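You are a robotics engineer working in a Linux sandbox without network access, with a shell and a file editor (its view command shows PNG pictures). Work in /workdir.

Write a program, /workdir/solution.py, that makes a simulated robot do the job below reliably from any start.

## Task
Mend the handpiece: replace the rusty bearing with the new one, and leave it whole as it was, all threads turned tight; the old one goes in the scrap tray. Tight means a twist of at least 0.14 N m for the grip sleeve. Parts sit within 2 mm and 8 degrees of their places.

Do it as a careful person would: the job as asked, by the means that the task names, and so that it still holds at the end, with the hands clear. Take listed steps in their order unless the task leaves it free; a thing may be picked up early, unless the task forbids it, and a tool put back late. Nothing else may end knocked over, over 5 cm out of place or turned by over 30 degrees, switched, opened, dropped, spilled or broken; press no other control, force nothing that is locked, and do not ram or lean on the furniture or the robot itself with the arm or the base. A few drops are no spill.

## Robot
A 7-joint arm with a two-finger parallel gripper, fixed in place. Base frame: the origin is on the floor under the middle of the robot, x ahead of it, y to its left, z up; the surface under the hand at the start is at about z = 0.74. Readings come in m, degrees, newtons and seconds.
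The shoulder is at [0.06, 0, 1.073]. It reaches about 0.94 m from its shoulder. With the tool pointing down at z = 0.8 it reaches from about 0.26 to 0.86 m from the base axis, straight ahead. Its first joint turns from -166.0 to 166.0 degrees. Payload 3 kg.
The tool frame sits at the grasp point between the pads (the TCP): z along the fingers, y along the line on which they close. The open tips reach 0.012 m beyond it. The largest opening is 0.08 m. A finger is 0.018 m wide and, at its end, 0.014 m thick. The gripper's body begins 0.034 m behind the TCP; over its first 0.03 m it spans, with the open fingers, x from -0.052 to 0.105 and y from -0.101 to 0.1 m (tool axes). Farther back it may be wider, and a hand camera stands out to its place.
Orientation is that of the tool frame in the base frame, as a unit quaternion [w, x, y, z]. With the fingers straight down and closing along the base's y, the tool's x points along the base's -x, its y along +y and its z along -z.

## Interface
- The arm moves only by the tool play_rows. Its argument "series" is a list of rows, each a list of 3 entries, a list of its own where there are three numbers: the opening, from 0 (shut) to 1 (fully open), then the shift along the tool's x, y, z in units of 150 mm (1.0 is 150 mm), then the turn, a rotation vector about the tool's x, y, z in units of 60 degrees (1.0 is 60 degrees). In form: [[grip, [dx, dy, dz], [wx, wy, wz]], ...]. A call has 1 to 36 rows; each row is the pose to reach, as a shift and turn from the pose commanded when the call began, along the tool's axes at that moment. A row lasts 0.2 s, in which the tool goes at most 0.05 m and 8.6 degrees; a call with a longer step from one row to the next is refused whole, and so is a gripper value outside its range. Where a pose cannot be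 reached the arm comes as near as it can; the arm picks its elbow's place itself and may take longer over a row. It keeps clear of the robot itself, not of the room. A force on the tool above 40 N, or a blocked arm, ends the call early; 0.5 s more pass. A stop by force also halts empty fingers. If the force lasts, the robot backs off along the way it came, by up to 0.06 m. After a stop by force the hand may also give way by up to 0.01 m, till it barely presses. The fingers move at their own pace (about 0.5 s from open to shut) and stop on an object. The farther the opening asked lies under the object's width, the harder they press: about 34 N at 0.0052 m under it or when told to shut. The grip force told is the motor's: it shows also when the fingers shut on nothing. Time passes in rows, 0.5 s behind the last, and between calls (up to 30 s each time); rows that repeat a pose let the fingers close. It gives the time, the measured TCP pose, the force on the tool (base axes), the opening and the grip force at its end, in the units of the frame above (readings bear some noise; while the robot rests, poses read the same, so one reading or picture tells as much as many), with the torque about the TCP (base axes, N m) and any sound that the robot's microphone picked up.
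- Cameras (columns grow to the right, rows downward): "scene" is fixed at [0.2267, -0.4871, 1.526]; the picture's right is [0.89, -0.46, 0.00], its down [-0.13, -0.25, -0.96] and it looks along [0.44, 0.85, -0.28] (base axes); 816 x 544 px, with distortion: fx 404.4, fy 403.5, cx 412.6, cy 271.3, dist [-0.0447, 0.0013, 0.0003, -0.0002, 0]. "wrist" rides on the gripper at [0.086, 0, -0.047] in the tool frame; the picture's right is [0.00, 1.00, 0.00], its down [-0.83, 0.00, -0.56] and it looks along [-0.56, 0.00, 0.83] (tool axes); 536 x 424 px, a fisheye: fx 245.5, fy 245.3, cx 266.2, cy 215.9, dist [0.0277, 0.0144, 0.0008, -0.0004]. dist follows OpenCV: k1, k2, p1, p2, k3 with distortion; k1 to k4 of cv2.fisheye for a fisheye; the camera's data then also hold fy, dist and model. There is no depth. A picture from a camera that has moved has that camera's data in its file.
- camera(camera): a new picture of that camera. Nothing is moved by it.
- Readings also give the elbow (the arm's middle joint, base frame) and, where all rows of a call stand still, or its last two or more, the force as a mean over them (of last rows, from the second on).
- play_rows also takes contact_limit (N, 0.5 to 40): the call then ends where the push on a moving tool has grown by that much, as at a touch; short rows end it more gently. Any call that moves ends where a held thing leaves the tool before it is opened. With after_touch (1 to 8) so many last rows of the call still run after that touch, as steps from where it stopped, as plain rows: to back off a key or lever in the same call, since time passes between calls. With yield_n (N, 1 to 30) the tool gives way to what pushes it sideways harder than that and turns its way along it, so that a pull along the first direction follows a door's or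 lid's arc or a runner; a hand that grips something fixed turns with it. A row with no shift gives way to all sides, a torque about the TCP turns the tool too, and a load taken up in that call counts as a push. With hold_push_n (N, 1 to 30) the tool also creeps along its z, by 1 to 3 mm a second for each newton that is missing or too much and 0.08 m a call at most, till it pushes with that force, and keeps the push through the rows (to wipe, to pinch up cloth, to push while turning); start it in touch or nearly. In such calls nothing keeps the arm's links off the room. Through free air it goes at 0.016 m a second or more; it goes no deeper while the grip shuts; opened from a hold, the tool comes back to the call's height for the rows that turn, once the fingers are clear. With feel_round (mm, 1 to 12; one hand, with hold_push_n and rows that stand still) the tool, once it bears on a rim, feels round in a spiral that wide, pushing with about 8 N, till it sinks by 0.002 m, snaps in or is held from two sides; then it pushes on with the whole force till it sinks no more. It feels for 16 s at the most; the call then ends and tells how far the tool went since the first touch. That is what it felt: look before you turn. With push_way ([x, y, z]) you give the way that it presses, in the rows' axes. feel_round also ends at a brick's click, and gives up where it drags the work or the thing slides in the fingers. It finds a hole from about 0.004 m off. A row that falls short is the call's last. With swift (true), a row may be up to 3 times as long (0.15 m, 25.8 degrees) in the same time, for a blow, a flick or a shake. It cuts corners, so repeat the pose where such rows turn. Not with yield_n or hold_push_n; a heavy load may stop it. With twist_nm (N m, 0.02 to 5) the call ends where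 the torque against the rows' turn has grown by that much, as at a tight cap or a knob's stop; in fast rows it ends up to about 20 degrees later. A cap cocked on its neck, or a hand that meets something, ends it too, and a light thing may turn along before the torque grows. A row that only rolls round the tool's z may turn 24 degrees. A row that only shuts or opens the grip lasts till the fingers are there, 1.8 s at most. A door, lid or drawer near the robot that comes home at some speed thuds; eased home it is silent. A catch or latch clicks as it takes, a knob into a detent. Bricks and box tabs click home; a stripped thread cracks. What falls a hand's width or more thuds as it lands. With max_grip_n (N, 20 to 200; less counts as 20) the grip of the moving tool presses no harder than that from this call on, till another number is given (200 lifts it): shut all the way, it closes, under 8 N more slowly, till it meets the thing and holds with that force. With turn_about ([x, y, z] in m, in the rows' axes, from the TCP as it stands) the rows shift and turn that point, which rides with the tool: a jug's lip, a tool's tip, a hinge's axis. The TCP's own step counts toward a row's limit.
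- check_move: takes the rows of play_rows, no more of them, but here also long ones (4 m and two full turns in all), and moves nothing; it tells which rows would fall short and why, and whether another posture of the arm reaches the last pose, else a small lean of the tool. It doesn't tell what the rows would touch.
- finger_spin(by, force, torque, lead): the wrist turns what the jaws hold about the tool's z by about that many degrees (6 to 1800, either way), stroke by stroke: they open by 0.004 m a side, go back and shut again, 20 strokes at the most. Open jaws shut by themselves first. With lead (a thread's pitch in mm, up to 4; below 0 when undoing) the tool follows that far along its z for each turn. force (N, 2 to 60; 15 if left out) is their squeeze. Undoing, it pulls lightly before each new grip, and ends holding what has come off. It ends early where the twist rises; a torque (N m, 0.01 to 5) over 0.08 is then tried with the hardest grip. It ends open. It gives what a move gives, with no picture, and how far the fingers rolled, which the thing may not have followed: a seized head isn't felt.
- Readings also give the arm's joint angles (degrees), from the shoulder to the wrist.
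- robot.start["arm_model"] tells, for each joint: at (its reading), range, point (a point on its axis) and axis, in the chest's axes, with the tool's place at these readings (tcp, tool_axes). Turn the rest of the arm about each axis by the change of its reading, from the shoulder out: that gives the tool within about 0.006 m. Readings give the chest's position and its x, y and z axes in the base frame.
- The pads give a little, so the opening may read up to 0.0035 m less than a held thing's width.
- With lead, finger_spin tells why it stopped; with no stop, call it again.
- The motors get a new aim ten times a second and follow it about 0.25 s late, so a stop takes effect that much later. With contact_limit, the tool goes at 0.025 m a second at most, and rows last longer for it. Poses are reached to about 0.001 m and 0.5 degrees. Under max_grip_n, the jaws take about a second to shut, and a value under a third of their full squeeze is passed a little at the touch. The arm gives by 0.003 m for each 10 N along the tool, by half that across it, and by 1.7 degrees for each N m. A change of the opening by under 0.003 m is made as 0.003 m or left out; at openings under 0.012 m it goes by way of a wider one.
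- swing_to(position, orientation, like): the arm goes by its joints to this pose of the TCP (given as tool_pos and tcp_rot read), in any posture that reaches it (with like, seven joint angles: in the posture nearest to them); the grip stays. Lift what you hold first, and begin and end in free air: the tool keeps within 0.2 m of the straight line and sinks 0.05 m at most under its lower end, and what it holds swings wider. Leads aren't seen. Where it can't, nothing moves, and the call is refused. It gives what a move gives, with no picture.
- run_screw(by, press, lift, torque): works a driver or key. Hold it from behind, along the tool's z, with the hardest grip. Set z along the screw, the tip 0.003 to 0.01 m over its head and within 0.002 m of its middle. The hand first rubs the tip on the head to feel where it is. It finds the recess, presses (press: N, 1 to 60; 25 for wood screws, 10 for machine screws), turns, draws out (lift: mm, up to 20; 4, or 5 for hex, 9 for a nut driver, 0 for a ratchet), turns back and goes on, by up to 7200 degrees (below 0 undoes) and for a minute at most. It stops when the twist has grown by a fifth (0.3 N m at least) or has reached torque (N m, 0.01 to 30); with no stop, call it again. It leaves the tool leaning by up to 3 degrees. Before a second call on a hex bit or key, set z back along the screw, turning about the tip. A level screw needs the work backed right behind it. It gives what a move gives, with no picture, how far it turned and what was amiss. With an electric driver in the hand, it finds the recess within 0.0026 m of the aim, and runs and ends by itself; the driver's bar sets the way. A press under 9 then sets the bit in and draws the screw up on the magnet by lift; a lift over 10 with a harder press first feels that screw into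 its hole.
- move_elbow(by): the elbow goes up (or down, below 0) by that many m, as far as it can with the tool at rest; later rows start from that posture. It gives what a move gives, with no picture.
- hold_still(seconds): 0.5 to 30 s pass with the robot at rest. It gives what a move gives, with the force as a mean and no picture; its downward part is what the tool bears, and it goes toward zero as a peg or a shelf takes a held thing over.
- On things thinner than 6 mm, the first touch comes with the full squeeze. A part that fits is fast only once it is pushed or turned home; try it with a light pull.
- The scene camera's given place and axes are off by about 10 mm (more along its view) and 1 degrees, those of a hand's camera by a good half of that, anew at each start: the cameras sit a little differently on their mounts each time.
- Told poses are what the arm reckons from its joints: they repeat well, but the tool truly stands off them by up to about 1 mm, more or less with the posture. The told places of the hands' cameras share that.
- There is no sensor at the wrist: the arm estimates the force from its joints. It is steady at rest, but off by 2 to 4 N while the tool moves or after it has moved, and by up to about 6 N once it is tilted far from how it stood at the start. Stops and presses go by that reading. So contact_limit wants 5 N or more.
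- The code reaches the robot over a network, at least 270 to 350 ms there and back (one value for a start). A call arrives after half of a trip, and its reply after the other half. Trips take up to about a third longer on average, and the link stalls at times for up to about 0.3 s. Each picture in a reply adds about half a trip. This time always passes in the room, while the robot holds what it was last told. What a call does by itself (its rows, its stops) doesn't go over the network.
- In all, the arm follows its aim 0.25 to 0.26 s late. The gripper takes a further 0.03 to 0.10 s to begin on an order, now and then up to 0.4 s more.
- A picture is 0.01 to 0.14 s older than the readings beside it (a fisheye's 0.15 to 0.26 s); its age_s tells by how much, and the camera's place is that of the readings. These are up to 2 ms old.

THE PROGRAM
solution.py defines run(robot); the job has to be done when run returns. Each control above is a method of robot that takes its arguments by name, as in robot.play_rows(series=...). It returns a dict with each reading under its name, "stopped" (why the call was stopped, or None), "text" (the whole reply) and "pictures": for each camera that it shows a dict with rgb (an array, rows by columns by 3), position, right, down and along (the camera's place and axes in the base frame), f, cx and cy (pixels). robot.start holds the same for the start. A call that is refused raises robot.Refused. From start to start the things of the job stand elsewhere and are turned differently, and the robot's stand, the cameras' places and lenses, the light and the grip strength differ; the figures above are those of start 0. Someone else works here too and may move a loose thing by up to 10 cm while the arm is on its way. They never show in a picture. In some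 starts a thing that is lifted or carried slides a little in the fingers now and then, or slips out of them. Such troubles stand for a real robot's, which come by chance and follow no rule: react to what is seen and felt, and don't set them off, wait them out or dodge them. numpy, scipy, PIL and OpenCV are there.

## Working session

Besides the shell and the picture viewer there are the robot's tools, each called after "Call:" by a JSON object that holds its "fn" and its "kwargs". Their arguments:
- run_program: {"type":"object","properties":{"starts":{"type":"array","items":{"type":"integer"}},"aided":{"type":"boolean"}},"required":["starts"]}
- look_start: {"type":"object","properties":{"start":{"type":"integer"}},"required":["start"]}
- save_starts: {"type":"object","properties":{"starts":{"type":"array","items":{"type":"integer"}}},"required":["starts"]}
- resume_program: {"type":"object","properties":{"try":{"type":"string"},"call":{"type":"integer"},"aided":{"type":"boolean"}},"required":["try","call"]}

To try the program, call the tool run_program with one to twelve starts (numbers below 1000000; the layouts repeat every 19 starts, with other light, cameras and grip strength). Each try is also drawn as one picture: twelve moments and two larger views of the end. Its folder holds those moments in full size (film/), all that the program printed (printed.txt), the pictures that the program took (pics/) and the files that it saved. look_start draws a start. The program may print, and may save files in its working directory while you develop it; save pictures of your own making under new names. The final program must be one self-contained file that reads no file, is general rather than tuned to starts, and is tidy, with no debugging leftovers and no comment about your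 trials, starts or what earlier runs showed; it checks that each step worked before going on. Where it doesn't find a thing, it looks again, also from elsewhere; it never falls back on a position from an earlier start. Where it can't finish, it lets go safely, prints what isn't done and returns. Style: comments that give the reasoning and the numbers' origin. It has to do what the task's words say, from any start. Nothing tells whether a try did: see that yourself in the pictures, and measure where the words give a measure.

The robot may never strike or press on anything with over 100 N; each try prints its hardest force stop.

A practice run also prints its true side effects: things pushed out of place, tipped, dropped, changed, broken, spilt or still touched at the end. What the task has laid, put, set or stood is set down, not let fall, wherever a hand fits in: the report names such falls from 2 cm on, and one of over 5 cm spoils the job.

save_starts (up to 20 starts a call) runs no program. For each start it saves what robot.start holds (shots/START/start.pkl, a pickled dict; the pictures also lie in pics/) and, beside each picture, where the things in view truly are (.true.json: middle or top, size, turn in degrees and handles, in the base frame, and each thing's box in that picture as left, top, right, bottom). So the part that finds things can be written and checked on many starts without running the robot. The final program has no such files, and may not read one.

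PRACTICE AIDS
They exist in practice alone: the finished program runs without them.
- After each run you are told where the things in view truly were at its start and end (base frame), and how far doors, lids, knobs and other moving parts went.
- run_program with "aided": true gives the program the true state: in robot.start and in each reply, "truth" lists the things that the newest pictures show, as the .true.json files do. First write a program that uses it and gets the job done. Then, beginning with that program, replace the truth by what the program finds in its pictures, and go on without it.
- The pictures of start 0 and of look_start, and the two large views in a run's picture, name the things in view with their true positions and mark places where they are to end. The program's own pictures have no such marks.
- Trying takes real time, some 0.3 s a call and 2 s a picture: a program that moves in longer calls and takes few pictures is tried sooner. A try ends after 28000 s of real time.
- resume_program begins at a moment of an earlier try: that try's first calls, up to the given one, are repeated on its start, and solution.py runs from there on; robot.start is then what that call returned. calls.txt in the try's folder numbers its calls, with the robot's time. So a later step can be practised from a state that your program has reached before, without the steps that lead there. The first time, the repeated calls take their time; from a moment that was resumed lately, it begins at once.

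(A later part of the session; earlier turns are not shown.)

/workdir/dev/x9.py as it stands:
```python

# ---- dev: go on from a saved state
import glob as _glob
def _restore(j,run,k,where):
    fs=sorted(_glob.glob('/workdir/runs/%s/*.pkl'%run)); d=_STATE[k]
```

```bash
cd /workdir; cat src/p3_arm.py; cat dev/e14.py; cat dev/mk9.py; cat dev/x9.py; cat dev/debug.py
```

```text
# ------------------------------------------------------------------------------------------ moving

class Arm:
    """Moves the hand by position and stance. Rows count from the pose last commanded, which the
    robot does not tell, so it is kept here."""

    def __init__(self, robot):
        self.robot = robot
        self.now = robot.start
        self.opening = min(self.now["width"], FULL_OPENING)
        self.load = None
        self.trust_reading()

    @property
    def position(self):
        return np.array(self.now["tool_pos"], float)

    def trust_reading(self):
        self.aim, self.axes = self.position, quaternion_axes(self.now["tcp_rot"])
        # The yaw is counted on over whole turns, as the last joint is.
        self.yaw = nearest_turn(bearing_of(self.axes[:, 1]) - 90,
                                radial(self.aim) - self.now["joint angles"][6])
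        self.lean = np.degrees(np.arctan2(self.axes[:, 2] @ heading(self.yaw), -self.axes[2, 2]))

    def check_load(self):
        if self.load and (self.now["width"] < self.load.width / 2
                          or "left the tool" in (self.now["stopped"] or "")):
            part, self.load = self.load, None
            self.trust_reading()
            raise Setback(f"the {part.name} slipped out of the fingers")

    def go(self, position=None, yaw=None, lean=None, opening=None, step=0.04, touch=None, **options):
        """Go straight, by step a row. With touch (N), a contact ends the move and False comes back."""
        first = np.r_[self.aim, self.yaw, self.lean]
        last = np.r_[self.aim if position is None else position,
                     self.yaw if yaw is None else yaw, self.lean if lean is None else lean]
        self.opening = self.opening if opening is None else opening
        count = int(max(np.linalg.norm((last - first)[:3]) / step,
                        np.linalg.norm((last - first)[3:]) / 8)) + 1
        way = [*np.linspace(first, last, count + 1)[1:], last]
        if touch:
            options["contact_limit"] = touch
        # A call takes 36 rows, and its turn has to stay under half a circle.
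        size = 36 if abs(last[3] - first[3]) < 150 else 18
        while way:
            part, way = way[:size], way[size:]
            begin, end = np.r_[self.aim, self.yaw, self.lean], part[-1]
            self.now = self.robot.play_rows(series=[self.row(pose) for pose in part], **options)
            self.check_load()
            if self.now["stopped"]:
                # The command has stopped on the rows' line, level with the hand.
                line = (end - begin)[:3]
                share = np.clip((self.position - begin[:3]) @ line / (line @ line + 1e-12), 0, 1)
                end = begin + share * (end - begin)
            self.aim, self.yaw, self.lean, self.axes = end[:3], end[3], end[4], tool_axes(*end[3:])
            # The arm gives by 0.3 mm for each newton, and may be pressing with up to the limit.
            short = np.linalg.norm(self.position - self.aim) > 0.004 + 0.0005 * (touch or 0)
            if short:
                self.trust_reading()
            if self.now["stopped"] and touch:
                return False
            if self.now["stopped"] or short:
                raise Setback(self.now["stopped"] or "the arm fell short of a pose")
        if not touch:
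            # The hand lands about 0.3 mm off at random; a lasting offset is slowly taken over.
            self.aim = self.aim + 0.2 * (self.position - self.aim)
        return True

    def row(self, pose):
        turn = Rotation.from_matrix(self.axes.T @ tool_axes(*pose[3:])).as_rotvec(degrees=True)
        shift = (pose[:3] - self.aim) @ self.axes
        return [self.opening / FULL_OPENING, (shift / 0.15).tolist(), (turn / 60).tolist()]

    def to_height(self, z, **options):
        return self.go(at(self.aim, z), **options)

    def try_grip(self, part, extra=0):
        """Shut the fingers; they open again unless they have closed on that part's width, or on up
        to an extra width more. The pads give by up to 0.0035."""
        self.go(opening=0, max_grip_n=200)
        if -0.0035 < self.now["width"] - part.width < 0.0035 + extra:
            self.load = part
        else:
            self.release(part.opening)
        return self.load is part

    def grip(self, part, extra=0):
        if not self.try_grip(part, extra):
            raise Setback(f"the fingers did not close on the {part.name}")

    def release(self, opening):
        """Open the fingers, after easing any push under which the hand would spring forward."""
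        if np.linalg.norm(self.position - self.aim) > 0.0015:
            self.go(self.position)
        self.load = None
        self.go(opening=opening)

    def spin(self, **options):
        """Turn what is between the jaws stroke by stroke; gives the reason why that ended."""
        self.now = self.robot.finger_spin(**options)
        self.trust_reading()
        self.opening = 0 if self.now["gripper_force"] > 5 else self.now["width"]
        return self.now["stopped"] or ""

    def twist(self, by, torque):
        """Turn the held part clockwise, slowly so that the stop is prompt. True if that much
        torque has ended the turn."""
        rows = [[0, [0, 0, 0], [0, 0, turn / 60]] for turn in range(2, by + 1, 2)]
        self.now = self.robot.play_rows(series=rows, twist_nm=torque)
        self.trust_reading()
        return "torque" in (self.now["stopped"] or "")


def wrist_yaw(yaw, point):
    """A yaw, give or take whole turns. The middle of the last joint's range is 45 degrees left of
    the radial; from 164 degrees off that middle on, the elbow has to swing out."""
    return nearest_turn(yaw, radial(point) + 45)


def wrist_reach(position, axes):
    """How far from the shoulder the wrist has to be; the arm is at full stretch at 0.719. The last
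    joints' axes cross 0.207 behind the TCP and 0.088 to the shoulder's side (the arm model)."""
    flange = position - 0.207 * axes[:, 2]
    inward = SHOULDER - flange
    inward -= (inward @ axes[:, 2]) * axes[:, 2]
    return np.linalg.norm(flange + 0.088 * inward / np.linalg.norm(inward) - SHOULDER)


def depth(boxes, axes):
    """How far the lowest corner of some boxes of the hand is under the TCP."""
    return -np.minimum(boxes[:, 0] * axes[2], boxes[:, 1] * axes[2]).sum(axis=1).min()


def clearance(position, axes, opening, obstacles):
    """The least distance of the hand from the obstacles' points, and of its body from the bench."""
    boxes = hand_boxes(opening)
    lowest = position[2] - depth(boxes[4:], axes)
    local = (obstacles - position) @ axes
    outside = np.maximum(boxes[:, None, 0] - local, local - boxes[:, None, 1])
    gaps = np.linalg.norm(np.maximum(outside, 0), axis=2) + np.minimum(outside.max(axis=2), 0)
    return gaps.min(initial=lowest - BENCH)


def post(centre, radius, bottom, top):
    """Points on an upright cylinder."""
    heights = np.linspace(bottom, top, int((top - bottom) / 0.008) + 2)
    return np.vstack([at(centre, 0) + circle(radius, z, 12) for z in heights])


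exec(open('/workdir/dev/e13.py').read().split("def one(o)")[0])
def best_grip(j,part,centre,axis):
    tilt = min(part.tilts, key=lambda rest: abs(rest - np.degrees(np.arccos(axis[2]))))
    any_turn = range(0, 360, 90 if part is POLISHER else 15)
    up=part is OLD_BEARING or tilt == 0 or (part is NEW_BEARING and tilt == 180)
    return min(j.grips(part,centre,axis,LEANS if up else (0, 10, 20, -15, -30, SCOOP_LEAN),any_turn),default=(99,))
def shoves(j,part,centre,axis,top):
    obstacles,walls=j.obstacles(part,centre),j.walls()
    L_=part.shape[-1][-1][0]-part.shape[-1][0][0]; out=[]
    for az in range(0,360,30):
        way=heading(az); ext=abs(way@axis)*L_/2+np.sqrt(max(0,1-(way@axis)**2))*part.width/2
        path=centre+np.linspace(0,0.05,6)[:,None]*way
        gaps=np.linalg.norm(path[:,None,:2]-walls[None,:,:2],axis=2).min(1)
        if gaps.min()<min(gaps[0],part.width/2)-0.002: continue
        for yaw,lean in product(wrist_yaw(j.home[2]+np.arange(0,360,15),centre),(0,10,20,-15,-30,-40)):
            axes=tool_axes(yaw,lean); tip=abs(way@heading(yaw))*0.009+abs(way@heading(yaw+90))*0.014
            d=depth(hand_boxes(0)[:2],axes)
            if top: start=at(centre,2*centre[2]-j.floor(centre)[2]+d)-FINGERTIP*at(axes[:,2],0)
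            else:
                start=centre-way*(ext+tip+0.003); start=at(start,max(j.floor(start)[2],j.floor(centre)[2])+0.002+d)-FINGERTIP*at(axes[:,2],0)
            pts=[start+s*way for s in(0,0.025,0.05)]
            room=min(clearance(p,axes,0,walls) for p in pts)
            out.append((max(j.effort(p,yaw,lean,0,obstacles,0.005) for p in pts[::2])+1000*max(0,0.002-room),az,yaw,lean))
    return out
def one(o):
    if o['axis'] is None: return
    j,part=job(o); centre,axis=o['waist'],o['axis']; g=best_grip(j,part,centre,axis)
    if g[0]<6.5: return
    loc=turned(centre-at(j.home,0),-j.home[2]); s=f"{o['part']:14s} loc {loc[0]:6.3f} {loc[1]:6.3f} r {distance(centre,SHOULDER):.2f} grip {g[0]:.1f}"
    for top in(0,1):
        S=shoves(j,part,centre,axis,top); s+='\n    '+('drag ' if top else 'push ')
        for az in sorted({x[1] for x in S}):
            b=min(x for x in S if x[1]==az)
            if b[0]<12:
                a=best_grip(j,part,centre+0.05*heading(az),axis)[0]
                if a<min(g[0]-2,9): s+=f' [{(az-j.home[2]+180)%360-180:.0f}: {b[0]:.1f}->{a:.1f}]'
    return s
if __name__=='__main__':
    with Pool() as p:
        for s in p.imap(one,land,1):
            if s: print(s,flush=True)
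# mk9.py run pic part -> dev/x9.py (restores the state of that run at that picture) ; prints the call number
import sys,glob,pickle,base64,zlib,re,cv2,numpy as np
run,k,part=sys.argv[1],int(sys.argv[2]),sys.argv[3]
fs=sorted(glob.glob(f'/workdir/runs/{run}/*.pkl')); L=lambda f:pickle.load(open(f,'rb'))
d=L(fs[k]); first=[]
for f in fs[:6]:
    e=L(f); p=dict(e['pic']); p['rgb']=cv2.imencode('.jpg',np.asarray(p['rgb']),[1,97])[1].tobytes(); first.append((p,e['reading']))
S=dict(mount=d['mount'].tolist(),home=d['home'].tolist(),poses={n:p.tolist() for n,p in L(fs[6])['poses'].items()} if len(sys.argv)>5 else {n:p.tolist() for n,p in d['poses'].items()},card=d['card'].tolist(),first=first)
open('/workdir/dev/x9.py','w').write(f'''
import base64 as _b, zlib as _z
_ST=_pk.loads(_z.decompress(_b.b64decode("{base64.b64encode(zlib.compress(pickle.dumps(S))).decode()}")))
_trace(globals(),'fit_part',lambda r:(round(float(r[0]),2),r[1],'tilt',round(np.degrees(np.arccos(r[2][2]))),'az',round(bearing_of(r[2]))))
_insp=Salvage.inspect
def _insp2(self,part,near):
    r=_insp(self,part,near); print('  truth',[(t['centre'],t['tilt']) for t in getattr(self.robot,'truth',None) or [] if part.name in t['name']]); return r
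Salvage.inspect=_insp2
def _plain_run(robot):
    j=Repair(robot); j.mount=np.array(_ST['mount']); j.home=np.array(_ST['home']); j.card=np.array(_ST['card']); j.poses={{n:np.array(p) for n,p in _ST['poses'].items()}}
    for p,r in _ST['first']:
        p['rgb']=cv2.imdecode(np.frombuffer(p['rgb'],np.uint8),1); j.first_views.append(View(dict(pictures=dict(wrist=p)),r,j.mount))
    j.where=dict(zip((POLISHER,SLEEVE,OLD_BEARING,NEW_BEARING),"{sys.argv[4]}".split(',')))
    part={part}
    for _ in range(4):
        try:
            j.take(part); print('now',j.where[part]); break
        except Setback as e:
            print(e); j.let_go()
    j.look()
''')
cams=[l for l in open(f'/workdir/runs/{run}/calls.txt') if 'camera' in l]; print(fs[k],cams[k])

import base64 as _b, zlib as _z
_ST=_pk.loads(_z.decompress(_b.b64decode("eJyctwVQXF3TLjowwGDBIRAcBpfgAYLbMGhw98HdIbhLhoEZnCAhQHCCBQkkuLsEgiU4QYMHCHJ4v/er/95bderUvbenas3uWt3r6Wf12nt1h2OkcwAB/5GQNHY4pqu7r5tPmlkaO6TDd4rmSifIDdLhWfs9unPqFiLtE/nV9LlNCqQjogTq3/8kESJt753sSg04h0jHXfR8K6TvtIVjOLi72v5nAemF5/OnXEBuiPTWJ6sjEgYgREYpshpLjeqNLRzTw93b1jvtP5DW7lZesH89pv5Y3rMU10Okd41n0pacRyEy3rVH0MVTeVs4loO7C8zW61+7VVo1K8IKVoj0GhWwi5uOBiLjg6GxzTrl8Ijv42UV+K/VmpU40RvplUd8U3nkMEISIiNDYJVKTzlh6wvHsPkf0PVfFExjmDGPoBVD755+74HIQP4nTDtHL+//bMc/kWI/Bu3o4+julgancPN19QjktbBx97LldfV18XG08voHF45v4WVr4+7m7ePla+OTlpoGx/yPZRoc5Ab71yQ1TRUQkyaPZp0Wl6adxq6KpgqMSXOggGPCfAI9bP9xQbcTTUuI/3cWCEeTSNPQ0FB5eJT/DKoAnzTrBHnKHdrSX8q8M9JKTWd3swEb0heti4l3tifSaY/TcEwvR3sHnzQHcgfKf9Acnv3fsZgevYkMxRoH/TY78JRYfNFzfknzyNPsr4s86/iPNwbM3d/t/+D8Mc023sZsU/qNy87f8pNV6a7hQsWms7X/Qlu5uLvZ/x+8ZYp/fiXIXZImm1T4fnw+J81If+6iH7L3LzSaXRpExq32PwcSjm4T8Kh5FAn+I49a4KPmdDv6KGOPm/SP5lae/Sg5jxE7ev/v6GL8i8nwb8S50qiRMOWOkKT/0lX577/4v9iPhx9m6/KYKjtHbwfbQNvH5FnZ21p4p0GkJxl635Zs6MKBXvbWaXJnumiAh+8PqwAiFSWoEgANDQBAe/wBHpYA8o/a/0PQ0f8ZgeiPAgRiYACB/4xYmBgYmI/PmCBMTKx/BAMTBAJhgf55/GeR//o+egGxMIAYWP+f5aETQIyNVoZOCURjAqATowGJ0R56AfSPcWL+uzTgv4KGDsTAxAJh4+DiPRp8IgKgowGB6BhAzMcIH2dDHucBGMSYJIz8slikWlYgJk8ygQhkITazXF0XufbUMVjQ2isSB5fiKSXVMxZWNnYOTiFhkReiYuLyCopKEGWoio6unr6BoZGxDczWzt7B0cnbx9fPPyDwdVR0TGxcfEIiKjUtPSMzKzvnfVFxyYfSsvKK+obGT03NLa2fu3t6+/oHBoeGp2dmv83Nf19YXFvf2Nza3vm1u3dyenZ+cfnn6vrmH15oAOD/bPj/lhfxIy/0x93HAP3DCw3d/x8DYgxMRn4sElktkJUnKZNABDaZHLKwrguHWVD7mNzaawqXAiy0xnLyD7X/MPt/Ryzy/xez/yH2f/FaBOAD0R6TByQGSAPu0fJEiHr5DMa7kC0hTtpn9wcQQdtMB11r0AfQFxk+v51NzNBLAf6fnzREoLhc9f02ovK5qQUWsqrv4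omaTL4a4FPVPQD2SzyW4u3Z7OVWlC/IrJbC5Slnjxh8gD/SxNwoBUnhtjeEKkFwnVwGXBEsMTZm//nzD/26GfpsVmLcIIY7dTGj6HdHAt5Jh5N3jlTK1GrOrSa/7cX2l44LD3iwKmi7ApZlFqJ+VBv1+PoHYsYUC/5cXhmvXVxcVJoA14t1V7BvJYABL1OhT6q/fRtrpziWmDcw4KItqVIxNvBz4YyhQUEBhMb3BQ+A1VyLY/U3FlEUN5D+n8nGkk0lJ0G6TUbBjGtP5Bi5pZ4lXRt9oH2yC9ol8PxzqpS2q1JVFWj01TVumO/2gu7LU/2AnVvSP/c4RmUB/qYzX/nuZ3No30JL2p9Kga4M/JmWS3MGUTxz79E4cUkA4ee+LFcA+p9CK/h7exGXRG39k08Bm8QHmMYIynw/uFB8MQA39c9AcP6ttqornqKEkwzVRK5pBgOBP7150Ov5Eo1cDuZTiRHB3u2AZEe9G95+UPbLFQo/QXBu1g3wzCM095682EYpDoYSRF8wUvExX/3r4SQ6kck4iB3cOQQ2kuYF0YYor38cYsd/s73Jx4D5xl3TwmlapHWHa8RHR9XWCJcDaYWH/ATADKnTS2owp3/ptWbjuzwcqgu6gYdwJPvUCkUofo7Uo6Dd9FxuPivXsm15QmNu3FjALxPAvHT7AOAsPp9sPBeoAcccWca3J+HyYRZ7EBzYMNCXvp6LVZVlWuTJaaDyzg0vQgx8LNHOVI2HspS5/yjX197gQc5j3PzVDTICUn5TOue2w5XHD1kb4/lDsT3qx82cnt78spJML1TOvvZiu4BbicJB7JVuSHevTalFqWiF/lMmKN7tYGV6klnggBr84qJPysgMQ2WyYTiVNpHywJ9NVLqEQk0/kVpiyriIO+xzUvHKJwO3MJIQJ9GqlAReIyKJ1Qz7VZh9xJKwOdsLA22FE5lCC2+qwBG0/Pxs4aZ65Yxu7GasmG+y3ik4m7k6LTnaii+DoBKNBJ3v0rCPX6B/abOfbkTN7eCCGW3OyCBgKCLIZ2O62qS/ZxS18h6bf7s/EAhsvu4Tk5qn2wCKBj4twudEKVPL7E8XcAY9gdR5fB/yJ/NS1lWmkjECM3hogu2yedModmk1F00ZddI2ibyw6bIoq5d8Wci3/JK6enI9lC/3OMUWA4OHiKq0Bu7rNzy1v3TPmvvz9DVZQT9kMweeUka+oKAEnyS7fUvwfzfkMp3VqwFfynnyDuDlnUvXPjeTDXboFVBptbO34Rga6tzo0DS/CMXTb7UePVLl5Qt1HfgIpBWVdGzFQ+0NAMxF69/g4FFZbUFP4fhniFs9k0BWox5MlMDgV1iiPybwHVDa+FysyuoMI0hfcgD1/cmA05iznmJ7WndE+2RtIZVd1/7Qzdm+xukBCzmtDpeiLzhlTXNY5KklNBlwFk6IkX9Bat42RCkg0DDYFzE+1fn7Su/K9T2eEGPxGR47Fz3l5YBmf5miI+2nKXk3tYiF8JUIxHDIa6Cs48rbFFQb7dYOXnsKHwH/PX2e4wDh2zcxTUpKQJ+oLcmAe+sGa288xhySWNmzNt4N+GvC7qbCr3C3hEt1mmKiX6uuUtGvtWHQJocFx4qaj5SGL6BngOid21UD+UASsDZJymB/WNrTtUgElK59Xoy3chOQQJmkvNnvhYscIMccLwz0FH9Jjh0vpUd57SWdrj6YCjX9gVxriYhDRXz7Fg1f4OnnjwyyQ81rE7mfvRAy16KzyMylucAIy9UPaR9dU62oL3YZFPEikHolnWd< truncated 691224 characters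 >z/QkB+IHiuWYQu0ml2eBvPHB/WmthNNHokiNHIjs6LGsvKIMhhyAc/gKcziVcCNRKXO9U6YGcd6hJZlcOMeWFDAqRgduM/TmoTtYM5Qxu+RsTOSD7jp1o66CTXQeoDXDwXD7ELZjYDvgkgt+XOe1QMA5cSGUqg4csSmDxTJSokPRt7cSLJkRkdj+gpSsCujM4kaQYZIpvkC5Pb3NVZsG7nwt+0zq1tpvi63gaDUJ7i40RWihs7RpiVC4JJA7H3711f7HGoR3/AIQ8YXSQXcUM/iNVgkubVoSzKhBO1hng8V5t/wAFBfH+p/C3wHpXirStCn1/UIJBHa2VraNMWDyR7hhRn7ufxr2v9krU4tZ+B2j6hBbtCJ9Xu5gsm5JcvIWwU6gjdivTqZTjKeVQxjX7qUnFa63VuhPNHmsfTDmSPAMbqxJYFpM88DIPofSmww5dJCnmYIKxkZBz6n8KmuxDhGkchQq7WMecsRyuM+1V081Wj2Q5Qsco44Hpx+VeVL3VYacrWJRHAI22eWhlmIXKYI6Hr9c09AEJkWTdldshMmBn1AP1FNbJkWE5Bt/vIowWz25/rT2hjWVHklXCxFlAOep+nqO1F/eBI8w8SJDH4+8EXEZlQqbtcA4zlcdAK9CAllaVHlLQMoO1W4Ck8n37/lXDeKXI8YeCzHgXE7ypHJtAGT149cV3iRoPLBiMpjYYlViTtHXgdece1VJu9yFz3M3WNQ0fw/pWqazqlxDbaXpVo9xql3M5Hl28S5LH/gP8q/nk/bL/AOCm3ij4pXOq/Cn9nK4vPDfgne9vrvjxPkvbznaVhPWOPluepFf0JeKdD0rxt4Y1zwxrMUq6T4h0q4tLx7Z9s3kzIUIXjgjPfoRX4f8Ax1/4JZfCH4N/B34pfErT/ij4lhsvBPhq81i1tL7SklfMSFhAZFZRlmAXJHevns/oZvicP7PDSUdHdvf0Po+HsRkuExPPi4uT6Lp6n4lHwjoy/bZde+0arI9mzPqj6mY2W5ySZGBB3A5571xeqaVpsVtGmn6fZy28SLvubmR18yTIydgIx3715mnxqu9dutL0yfTLC3057UTSXH2lw2Cu4ltxIyAOnbFenyS2+paVJcpIwDxK0E0bbgykV+RYvBZtl3JDEa/136n7Lg8VlmPUpUF/S8jlCI5wI59NtBNHzFLa3kyjGOuCSaiNrZzLuGlmIx5fA1dmDMAeOY8k1dtlSRmcFVYRkKC+3AP6ZzTXuSgZpVG2BmZ28vKsO+a1jOa2IcYWO507wF4f1ey0zURNf2kd2UEsikTSRlj0CqvJyccV++//AASw/YX8dfB/xPfftE+Ob270a21zSJrLwf4TvLHy7q4spBxdzp1QEZ2q3NbH/BM79hLwXZeAvA/7QPxPk07xrqmt2i3fgrw6lvmy0+EnKSyBuJJOh9BX7ZMyJwIw/wC6GyNAMIq8gYJ7V97wrkeMw8fa4h63vH08z874sz/DYiXscMtLWl2v5C3EchiQws3lk7i5hwwAyQMfnzXPatC0N94cO0rGuq/MqIOrRuMEEccc5HeujF5DKHjjDsHQHYuMA5wc/wD1qwtZuTu0KQwIT/b0SM7HHJBAAz3BIx9K+6TfMfAK/U/PD9uKLZ448GTG42pP4UfMRXhWEzDdkfUDb2I96+LJXgWKUo7o2/a8m489Og9uOa+5/wBugTSeJ/h2Yjub+yLzezDhR5qkNnHJOTn046V8PzLBGkRUiZmyJHlQYB9cevFcdVP2jOim7QJbS4aIqXLShsgwMuBjPHI+lclayLpPjJSWCR36kSE8ZbjI68jkc+1bkBklCfPEzeYzmZUxXJeKHEUtlqaSGRreYg5XPynuP9msrK5pH4tT1G5naFyqXA2ll2Edsdx6dRWL4k8Sz+F/Duq6+unrqDaZZ+ZHbLMRuJIGGIBIA6/hVZNQtns4ZI089pLVWIB5yO/PSsq6nXUbS809/wB7Df2bxPG5BUqwwO3Xml1BpWSPjnXPF+v+Lb46nrN0bwhmMFqARDAmeiLzjHT1PeqBul2cOVQMTIzLyW9vase8H9k3moWdwFjurG5a3kjWQg7lbDHGOc4rnNR1/wCywRPKBMVyTED9/HTnH/66xac3qWnsjt/tEMkah5Eb93mOMQkn8yeTniqF74hs9LaCZQ0hhnVn2/McZ5Ge1eO6n4y1C9lWxtLW5kmnkC28VrblmPGWAC85FJB4N+JevwedcW1noOl3SBoJtWuCsjjdt2mJdzq3U4YL9ajlSG6qjrc+g9Y8a2cax30UzRIVOJtwXOQCuAO3SvHdQ+Iwe6Nvpcdxq+oTz7YbHTYvNkZsn+EDuM10+h/BfTreCJfEOsar4nVQwitpWNnahR91SiksSuOu/B9K9g0nQtK0eL7PpNlbWNt5o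P2XTrNY0yBtDNgckep5965VSXVinj01aKuzwGHwz8QfE8n2vVJrfwvabfmiVxc3TADABjU7V49WyPSu+0L4U+F7CJrufTE1icndJqPicLdHls/JERsBBUYIXd716zZ6YVaORUQq5LbDyQe/FdFbWLkRZtlKyjKM3zFe4HXHcVrHlitNzmlDE4h+89PI5xLA3EiyiCVjMhDzyOfvDjgjPH5VsW2ms8iTyFpkZQnynCg59O+a6iw0OeV1S5JBRgxVWODzx0rj/jv8VvBn7NPwp1j4q+OY7q+06wuI7XSdJ063LTX+pSqTBbKxGEBwxLtwApPJABd25HRRwcFJJLU+Rf25f2krb9m/4b22i6PaC5+IvxCtLy38OxR6iIv7MiCbXvpEVxICN/7sjgup5+Ug/wAz08s95c3N1dTT3N1cyPJc3Nw5eR5ScuzMTkkk5JPOTXpXxm+K/iT43fEvxP8AEzxRIw1TxNqjSx2Rv5J4rKDP7q3hLsSIo1wAM4HoK8x3kKUK5HmfMy9fzppaH0NCkqMLdRFkKI0YTlz8zZ59hQWXoVAAHJHOWx6/Wpd6phFbzCyjc+37o7gVC4VGyqkKD0c8nHrT3RqrjlAAfG0sYwAnXOev5UU+GOUndGpVuDvY449qKLXC6QYZXjCFmc5w2cjd7e1PQjBQKMyJtd9wbnPUDqKiYmSRjyuGOwM3TnimEruBPKg4baSR+FAaDkGY2JchV/hA70jqcnks3GPlxwBTgIthODvbO0K3I+tOjKIFZ0yVJ8wDHKnjv9aBiMpAQFdrHlVJG0fT9K/VT9hv9rzS/D0Gj/BP4nX9tpmiwl4vA3iuRFRIXkYkWlyegUsx2SHoTtbjBH5TKMc7cg9Bnk1Inn28kckbvDNE4eMxuVdGB4YEdCDzmjUyq04Vo8rP6251EPE/7oSJlJgDgE46j2qssqOiRKzvKx2lJFPAB+9kjkdK/Pb9i79sq2+KMOm/Cr4t6sLT4iW0Hl+GPEl44SPXEAwsUjY4ugB/20HP3sg/ozJZF3K5czBfkUNj5Rgt6ZPWqdlqeBXw7pys9yh5dlMkwePyblcgeWSvyjoQPTrVK3jvLZXcSJLD5rGQy5Dhe2OO1abWgEsR3O5BZvnxyw6c9McGo3ieW6C7ZAPLJYqpAwP8aq/Y5Z0OZ6jbi4VJYVfz4hMP3is26N0xgg/rx6VxOsfCvwFrVs8v9iW1g8nzQ3Gh4s3jKnkqqfKcjj5lNd/LMzwxKYSz24JVgQGDdDkemKrJHEzNHs2YkwW8w5xjqcdqXNzaNHN7FwleLsfPOrfArW7J1n8OeLXXzgxistdtT8g4IHmR5yc99oHFcDcab8WvDdzHJe6BPeW+5jJPpBF0jJ/ewhJUcHqODX2cGvFmVhMbkGEgIBnkdOB296azxny1nt2WVztBiUBfr/Oo5ImscRiKb11PlHwf8Sri9luLeWNreW1kMUz3I2tg8kH36/TFeu6Z4o8wCAymQNKeYwCM59T1HSvRNT8OaFqbL9pSyuVDEbL61VmDHuGI4H0Ncdd/DmwsnzBE8RjyVS1uSw5PBw2f0IrWmoxVjGpXU53asb1pqltPCx3IJVJRBGnAyc5z61POsIt90kMQZsllMmQ4xgjH1rhx4Z1SymElrqcbCMD5bmErjA7YJzngc4rc0WK91HWdG07VmS1S81WCKa4N2oiWJnAd2II2gAnJJFXy30EpKR+vv7GvgL4baP43+F3ha/8A7I1TxdpngpvEU9oxxJHPdIskGeAH2hyBj3PPU/sY8hMxHllSi5mfAIBIPf646V+F3gD45fswWH7Z+l+O49D8U+CYJtNtvCOm6zeyPPYT6vb4jjeQI7fu3/dBX5GeWxmv3JltnhnCRpI8jAHO07SPU8fWvp8xw+AwvslQk2nCLd+7Wq9DoSklqXmdFgwmWlC5TzTge4FLCIs+e480IuX2tkhQR1zmgxQukZBVZ2UFpW5woIJyP0pLl7eMTOrSbHGH2x9VOMfng15sQd2QD982XlMUak5QHJJ68nGccfhXnumuq/EbxGkQ2SS6HaswfA3EHAP17V6PlmlEquwbaCqIoJBIOfxxnivM7fy1+I+sMkeS/hmBgzxbsKJOT+ZFNcq2JbTPR455SrsvlEnaHbdvA924471GkbRbJjLvVRlyrbi/HrjpTVvlS2VWt1AUgTgLt+Unk4xmpw3ET25VQzHyyQAzHA6gdOQfzoW2wNNMqPITnKtIjS7grRchT347dajaI3DlAqxNE4EThfmwOxB7YPWrG5I52DuFUW4ILYAJyR0/Oo5HV7llldQwYb8Py3HcgelCsO6bPiz9tKWJfB+gPJJBDMbl1KT3CoA4ZAuCcDuePY1237JzJL8HWWMGSSHxLeJF5Y3b1IQ7wemM56da779oL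wxoHiL4ca/a6xo2ka1b20ltcQJqECyCN0kGCuRwcZH413nhHR9H8P8AhzQ9M0LT7XSdNgso2hstJgWFFZlGRgYz2r2aspPJIR6cz/JGbaU21sb/ABcW4Z513RDBwcbR/CfrUshAGwSmMKoZguR6ZwT9ahdZBghIwTKNzsOg205nVkZIo/LyoxGDnI6bu3b+VeLe2yKsh+ySXzFLt5YTh1YDOMHr3ouAreQiLGoGDIEz87DpyMccio5FiaOFRHc48jCKXwScZBI/Dp+FRwI7sEnTbIT+7KAMRkdznqeKaspCu2cF4zAj8WfDqYOJR/aMoZSuRgKcjv616DPEjO8kZGWcsSz52jH3QPTivN/Hcbx614DLqyGDXmVcpj5WXqP0r0KFA2CWcShyxDPgsBn3pq27DRkYaXzESBCsYIXzCMbBnrn8a4j4tfDLQPjV8NPGXws8U3V1beH/ABrpUtlqc9mwEqo/GVDcZB9a7a7a5Ry/yxFY3xL1Hbg/lVmRhMAUkDFuwTjp1x29aV2kKOjP5M/21/8AgmR8OP2O9G8K+OPDXjzxJ4xtdc1htPg0XX9OiiRUI4wVJycZx+NfCup/2V4P0KDVPEt89lY+YIobLT4leUkg4AXscCv7eviL8Kfh58XNJt/DXxR8GaL4z0S3u1n06w1u23mGVRgMrqQVJHGQc4NfgB/wW1/Zv+Cfwk/Zx8DeLvhh8M9E8HarcfE2CyvNQ0iaf5g8TlFZXkK4wrdBniviM74arZlmEavPamrXXX5H3+RcU0sDgXRcL1Hs+h+B178UfBYuZv7P0/xJPDHLgs9zGjlT32lTgewr7B/Zt/Zu8V/taapYeH/hha65PNqKgavqF5HH9h06DnfLPJtwPYA5J7V+Xtwg8nciB5yhzuI4Ge3txX9rH/BFex0u0/YI8AahpmkaZp93qWr38mpahFaot1dus7DdIerYOVGegWpfC2EryioNxSd35+RvV4oxeEpSlJKTei8j9Av2d/hDB8Cvgx8PvhWmuv4gHhHQI7GTWLhREski4LEKP4QeByeBXsPlokknlsjIknzFuue+PxpYo0jdXYtLBbyHLxttKg9MD8afORHAJIVB89uHzxxz0PJOOa+0hFUoqK2R+eznKpUcnuyGO2uPKka3hWICb5GUjBz1UgHg5rn/ABG8yQ6dJKqxtBrdptctlMmTjr7munjeQyI8WEVG+dGbLFcD5gOnasLxEGWK3DOjxHWrRpcLuA/fADIA4H9au6JjpJnwh+3LIkN58M5H3bmstQIfoGw8WcehwRnHUEV+ft1eNIg80kO3O1FJIBPOM9etfcf/AAUM1G9sB8LfsdgZJJ21WJ2Vz8gCwlS4PQctgjvnPavy2u9U1vczXFxBpryxEqZ5gW298ZIyPSuGtJ+0ZvCUeRN6Hq816sCYjliMax4klmAHJHTj2rjdW16yOnTQyXG54cYCEEZI5H0rzqXVLd4ViudXu7kMv75bWIZxgA5PHHWs9tTsQkZg09poth2yXE5ZmyOOPxP61i6kdkT7ejHW9zq9K8ckaUlta28kktuzCMkEt7gDsOD3rQh1DX2jDXVxa6Vbv/qTfSgMwHIPX+teWxX1+ieTZSfZmnmJ8q1AB45/KoldZpxcXM1xezudjCb5tuDz3PPSodVdCPbtr3YnLeN/BV1rfiLUNStddsfs92qNMscTsyzAYcBcYPTOc45rJs/hzo8e5L+a/wBTkKqu+a48uMEHnaqY6+5Ndvtu5LoPDbuEE5Vt3ygHHBz1NaVvYXdzJGJXlZd58oI21Bk8/Unn2rPnQ17aUtdCjZ6Xpelo8UUdhbNPCZDBaW6w5IOMsBwTx+NX0jtzA/lRs0aOP3bD7xJHJA5wPatG10dWkkMEDqyq2HY4bH1PbNdTbaJGGWTy0dp1GFYgZI7cHqcUk2zWGGvZs5+HT2l2tI5dtgURIpRQeoI9etdDpuiXEwTyi0SsCCATllA7H/69dfY6BhlEabtzkliMKMdv1r0Cx0AQKjpEibwwMcYwGx7dqlps7IUVHY8107ww8IR5opd2MIj/ADEAgg4+ld/pXhiOW3SQAgLtOQgWQe3rnjFdrZ6I0Ytw0hlOP9UVwScd+3HT8q6K4+y6NZXeq6rcWtlYadZy3F5qF9cIkMEKAmSSRzgKqjJJJ4qrJM0UH0OE1u88OeBfDuveMfGuraV4V8L+HdMe61rXdYuhBbwwRDli2M5PACjJJIABOBX8hf7Y/wC1545/av8AiLcahqcv9l/D3w9eTQ/D/wAF2FwxtLaDdtFxICF8yeQAFnZQQDtAAGK9w/4KOft06/8AtM+PtS8AeDdUjtPgZ4K1iSLQYNJuX8vXp4jj+0LksqlgTny0I2qOeSS1fmVvbblmfcjfuwTkA9xRZJaHo4fDq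nq9xyCP5iXAYA/w5B5ppAC7XLb1/hJ4/wA4p3G3LN5RC4wq43c8jilk2YTDK7rGPMJGB9Bj0zig6yLZtIDE5YA4UZOKB949DgEYYgcVKV2RfMw3sP3ZVs8fh9ajG4KQAGwMnCg8f5xRqBM7+U7FZGBC7cew6fyoquGwBgDKjqRn9KKFdC5YvcchALFcA/w7j+n6/pUkkTDDLkK2SATn8aKKCkIGXaSY23o2XmA6fUUjI5Ks5w0vIwP6UUVN/eJWzEBRR8oYSK3ytnqO3FPVQ5Lh1TC/KXk5zj/P50UVVwZNHPPbyx3cVx5F1byI9pPbSlJEkU5VlI5BB5B4xiv3M/Ym/bTsPiRBp3wn+K1/bWfxHt4vI8OeK719qa3EMYic8BboAf8AbQDj5s5KKDHEU4Tpu62P0oewUITbkXEbSE7icdM8e4qMwEtGyEyqqndhTxz0P19KKKe7PFkiiYUmZ8sUSWM5DJ1b6/gaiFkXRmVt5KYSZHySB26enNFFJsxUU52I1VpJXMDsGDhY8KVC9+W5+lPbzVWZZBI3y5YFsDk8j1x9KKKlNqTRk4pTYjWoUwxnaF8vKqy9OTy3c81WMd0kqG3nKsE/fCP7zZOP85ooq1FEOCcCRYp4DHCY0uo3bap6kE849M1QW2tpJH32nlQmRv3ucnk+3I6frRRVwd2Z1KNOML2H2lhEki3NtfG2mtrqOexkjkYSRTKcxun91gQDnqCK+kvDf7Yn7UvhBIRa/FrVtVt7UOzJ4mt4dULLgYG+ZC+Px+lFFONSd9zlldPQ+gvD3/BT7426eEPirwB4C8UW7um64sIbjT7nH8TE+Yy8+y17vov/AAVK8DzRwR+JfhR4p0icORPNo2uxXsYYHkqjLHnvwTRRW6rVE9zP2s4zSPb/AA7/AMFD/wBlzxFtiu/FeueGpyQd/ibwzKm3OehhMg9q7nQf2hfgR4j8e3V5p/xe8ES6ZceFEUf2hrSWG+VZB8uZyvPfB9BRRXXQnKb1No1p8x9C+H/FfhHxSgn8N+ItI8SIigyNourxXSBR3/dkg11YGbaSSOOaLy/ub0wWB4x/n1oorpa9+xqndp9zOLRM5mKFFAbEaYbcVPcHmhIrd0lkiQEiYbxEc7V/PGf5UUUbGy0ic34y8PP4s8Na3ov2lEuNQtvKS5VSyqQwILfTBrRskkttLsNPMollgtI4TOjEBtuAQM9c460UVrKvUeGVO/u3MnrIusQYkdlAKkDBPCnP8+KrStJcDyowFXcjJJtx8pOGyfqO3rRRWMUuUuRbdpFVCD5kyxFSgjyAQQRj/E1ViuWWMxPhJQ3zrGevcZ/X8qKKim+ZakO9rHnXjeRYtS8EyuPPJ8WxKwU4PTJU5/CvSN6JIYzxjJjCvkgKeARx6UUVq4poairCyMS06lykRyGyc4OOD9OKZHvLZVkuHgHMZyCR0GOOOwoopcqSRclaFzVO9LhHkLRlox5UG7GT0x9ea/JH/gr54Z0fxt8F/APhfxJA8+izeO0vXtlkZA8sKNtQkeznoc80UVnJL2bJot3TP5+dU0L4EWY0zw9pug+Dxqi3cavaQ2KzSkBWDqzMM53bevrX9Cv/AATP8Z/Df4afsw2PhrxN4l8K/D6407xFqDr4d8Sa1Bp1wkDSkq4t5WV8HIPA70UVnC0djTGVZwjZM+v739tL9mnSjeRzfFOwvJ4cl7XTNIurgyMOm11h2E+nzV45rH/BSn4FW3m2+leG/iJrF1bOxtZpNLgtreYZ4G5pSwHT+HPtRRWc6sk7Hm/WKjueG+Jv+Cnepv5sHhb4TWGmXcoItLvXvEkl2mCeMRxxxkHj+9Xg3iX9vz9oTxTGtvb33h/wzbQyI8reHtBX5nVuBvmLsMHB60UVyVK9VvcSqTctz508afGH4pePLxLvxv458S+Insyy2lrqN6zRIrkFti9EB2r0A6V5z9rJuEka4Lb38uOMruLsM8Z6miiuabbVzohTjJ6lhYbu9YE2xVUbA84hFLDPqevetFdJmbe5nt4Q6Z3RDccj64wMUUVFro740acY3Q5NPsfPRVV2MWG813Jyx9AMdXt5LtvNIqX1nZCod8iE5qfuOeIL37HH/DMJDL4q5aQ97entWou8gI17NDwVy0se20/zfx0r2jfzm7P4LLsw9tN6eyzPMSzqqjnvnL7IbPGlPb8bNYLb0nq2rDL89O3x1tJps3yscyMfT9CekOwjEtPY3Gf10VV0SVzbhB99u67d8pTjuGSYyXHi/ubC2/Ms7Z/Peq279qEz/y3VaWnd6qdbHkwE1nfXQIYX3Wu9/fs2r9itR/8ZAvdsuPzG5Lf4jr1XtmoeMVjCsXTJxDtzF4owedoUzvqXXP9gcfyHwNP3+67vmn8wvmnXlF/pB+faPXz8UbxDo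awvXuhM7wn2VTeb9mt9nfBwdu+iLo28W7IRESs97y/88VMixuNtYwPTyvfz/21Vequ39OapjT9P8Tm8/wsskfOqGBVPy1hvajB7LzPx0pzANsGJkzMkw2IMZeb82xLo4xOe7rBykjlPj570DflLszbu1vp67A/L8RUngMGoaSKtEDszrfbMYgZRibvnPx8VCXTekHHz/82pAiwMYDCltHaKRg97cUl+QUFqyhS/HpaS1IqSKRHrGBkYSqwUjAz1zLhK8vNz4gvyi60Uog30jC2NDXUUDPTMLIzNQLSliYl5LFdJckF8UX4JWIWBjoIuUJ2FBVjayAhEGRgYxnKllcSn5RclpwJVARWY6igY6gGN0jXUMwbLleQXFZZCJQ0twIYYQUijWK7yzJSSDCuQSeaWllzpRZlA5xbBjAOq58rKz8wrUUjMS89JBTnUFOgCHQUTS5BrgJ4w11EwM4PYZq5nAuRYgCXM9AxiuVJzkvLLwS43MjIE+83IxNAS5DojI2Ogs8EmFysk5uTklyskKpSUFuUpJCbll5YolGSkKoACR71YoUohPw1ohqEBxP9GQPuBRidnpBaXKACDLrMkMz8PEjrAoACHCMgCA3MjS5iqxAqww6MNoQEIVxirg9AHlkSIIQyKjZ2SEeDuYDoTBGb1cMDibErsFA13+5saPc+Z1+9wt3/6gFe6sLTP3f6d1e+6Cf+np/awQ6MOrJABCtz337jy9/M210Xu9m8b2VTu6ku72wck+V76uPJPag8HLB7BWvY/gGqx/wix233/lzMgcDa1hxMeqxClx7lsCxZf53LffxKm9IzG10P9MZqpPazgCJ7ibr+lJLjvs29WDy9KHAMldkK9xoMc02BzHTzV0kDA3cGjAeIWB9PNxiDg7hDQBpE6YJgGVRMIda+DFYQBtBucAiAhdcaX0WrSYlZ3+3PfprgVN95wt/888aKf9Vmz1B5NohMCxFWRUIsO5DtALeJDTQ8QG6XMHr2WcdZFhL39R62ZBvt436b2IKUMkFqw8g+wGELXl4piGlwdijTcDoRlUHWpqaVtU1JL9QDQqHvM")))
_trace(globals(),'fit_part',lambda r:(round(float(r[0]),2),r[1],'tilt',round(np.degrees(np.arccos(r[2][2]))),'az',round(bearing_of(r[2]))))
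_insp=Salvage.inspect
def _insp2(self,part,near):
    r=_insp(self,part,near); print('  truth',[(t['centre'],t['tilt']) for t in getattr(self.robot,'truth',None) or [] if part.name in t['name']]); return r
Salvage.inspect=_insp2
def _plain_run(robot):
    j=Repair(robot); j.mount=np.array(_ST['mount']); j.home=np.array(_ST['home']); j.card=np.array(_ST['card']); j.poses={n:np.array(p) for n,p in _ST['poses'].items()}
    for p,r in _ST['first']:
        p['rgb']=cv2.imdecode(np.frombuffer(p['rgb'],np.uint8),1); j.first_views.append(View(dict(pictures=dict(wrist=p)),r,j.mount))
    j.where=dict(zip((POLISHER,SLEEVE,OLD_BEARING,NEW_BEARING),"seat,astray,home,seat".split(',')))
    part=SLEEVE
    for _ in range(4):
        try:
            j.take(part); print('now',j.where[part]); break
        except Setback as e:
            print(e); j.let_go()
    j.look()


# ---- development logging only
import pickle as _pk, sys as _sys, traceback as _tb
_LOG=open('log.txt','w'); _K=[0]
def _log(*a): print(*a,file=_LOG,flush=True)
def _who():
    f=_sys._getframe(2); n=[]
    while f:
        if f.f_code.co_name not in('<genexpr>','<lambda>','run','_plain_run','go','look','to_height','call','<module>','wrapped') and 'self' in f.f_locals: n.append(f.f_code.co_name)
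        f=f.f_back
    return '/'.join(n[::-1][-3:])
class _Robot:
    def __init__(s,r): s.r=r; s.start=r.start; s.Refused=r.Refused; s.job=None
    def __getattr__(s,name):
        def call(**kw):
            out=getattr(s.r,name)(**kw); w=_who()
            if name=='camera':
                s.truth=out.get('truth'); j=s.job; tag='%03d_%s'%(_K[0],w.replace('/','-')); _K[0]+=1
                _pk.dump(dict(pic=out['pictures']['wrist'],reading={k:v for k,v in j.arm.now.items() if k not in('pictures','truth')},truth=out.get('truth'),mount=j.mount,home=j.home,poses=dict(j.poses),card=j.card),open(tag+'.pkl','wb'))
                _log('   pic',tag,[(t['name'][:6],t.get('centre'),t.get('tilt')) for t in out.get('truth') or [] if j.arm.load and j.arm.load.name in t['name']] or '')
            elif name!='check_move':
                R=quaternion_axes(out['tcp_rot'])
                _log('%6.1f'%out['t'],w,name[:4],np.round(out['tool_pos'],4).tolist(),'y%.0f l%.0f'%(bearing_of(R[:,1])-90,np.degrees(np.arcsin(np.hypot(*R[:2,2])))),'F',out['ft_force'],'T',out['ft_torque'][2],'w',out['width'],out['gripper_force'],'J3 %.0f'%out['joint angles'][2],kw.get('contact_limit',''),(out['stopped'] or '').replace('the force on the tool changed by as much as was asked','touch').replace('stopped in ','')[:60],[x for x in out['text'].split('\n') if x.startswith(('heard','fingers rolled'))] or '')
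            return out
        return call
def _trace(owner,name,fmt=lambda r:r):
    f=owner[name] if isinstance(owner,dict) else getattr(owner,name)
    def wrapped(*a,**k):
        r=f(*a,**k)
        with np.printoptions(precision=4,suppress=True): _log('     >',name,[getattr(x,'name',x) for x in a if isinstance(x,(str,Part))],fmt(r))
        return r
    if isinstance(owner,dict): owner[name]=wrapped
    else: setattr(owner,name,wrapped)
for _n in('head_sag','sleeve_sag','shank_tip','collar_gap','find_card','identify'): _trace(globals(),_n)
for _n in('shared_lean','is_home','is_seated','whereabouts'): _trace(Repair,_n)
_tr=Workplace.track
def _track(self,name,view):
    old=self.poses[name].copy(); r=_tr(self,name,view)
    if not r or distance(old,self.poses[name])>0.0015: _log('     > track',name,r,np.round(old,4),np.round(locate(view,LOOSE[name],old)[0],4),round(locate(view,LOOSE[name],old)[1],2))
    return r
Workplace.track=_track
_st=Workplace.stance
def _stance(self,part,point,leans):
    r=_st(self,part,point,leans)
    if _sys._getframe(1).f_code.co_name!='<genexpr>': _log('     > stance',part.name,np.round(point,4),np.round(r,2))
    return r
Workplace.stance=_stance
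_init=Workplace.__init__
def _init2(self,robot): _init(self,robot); robot.job=self
Workplace.__init__=_init2
_plain_run=run
def run(robot):
    r=_Robot(robot)
    try: _plain_run(r)
    except Exception: print(_tb.format_exc()[-1500:])
    _log('mount',np.round(r.job.mount*1e3,1),'home',r.job.home,r.job.poses)
```

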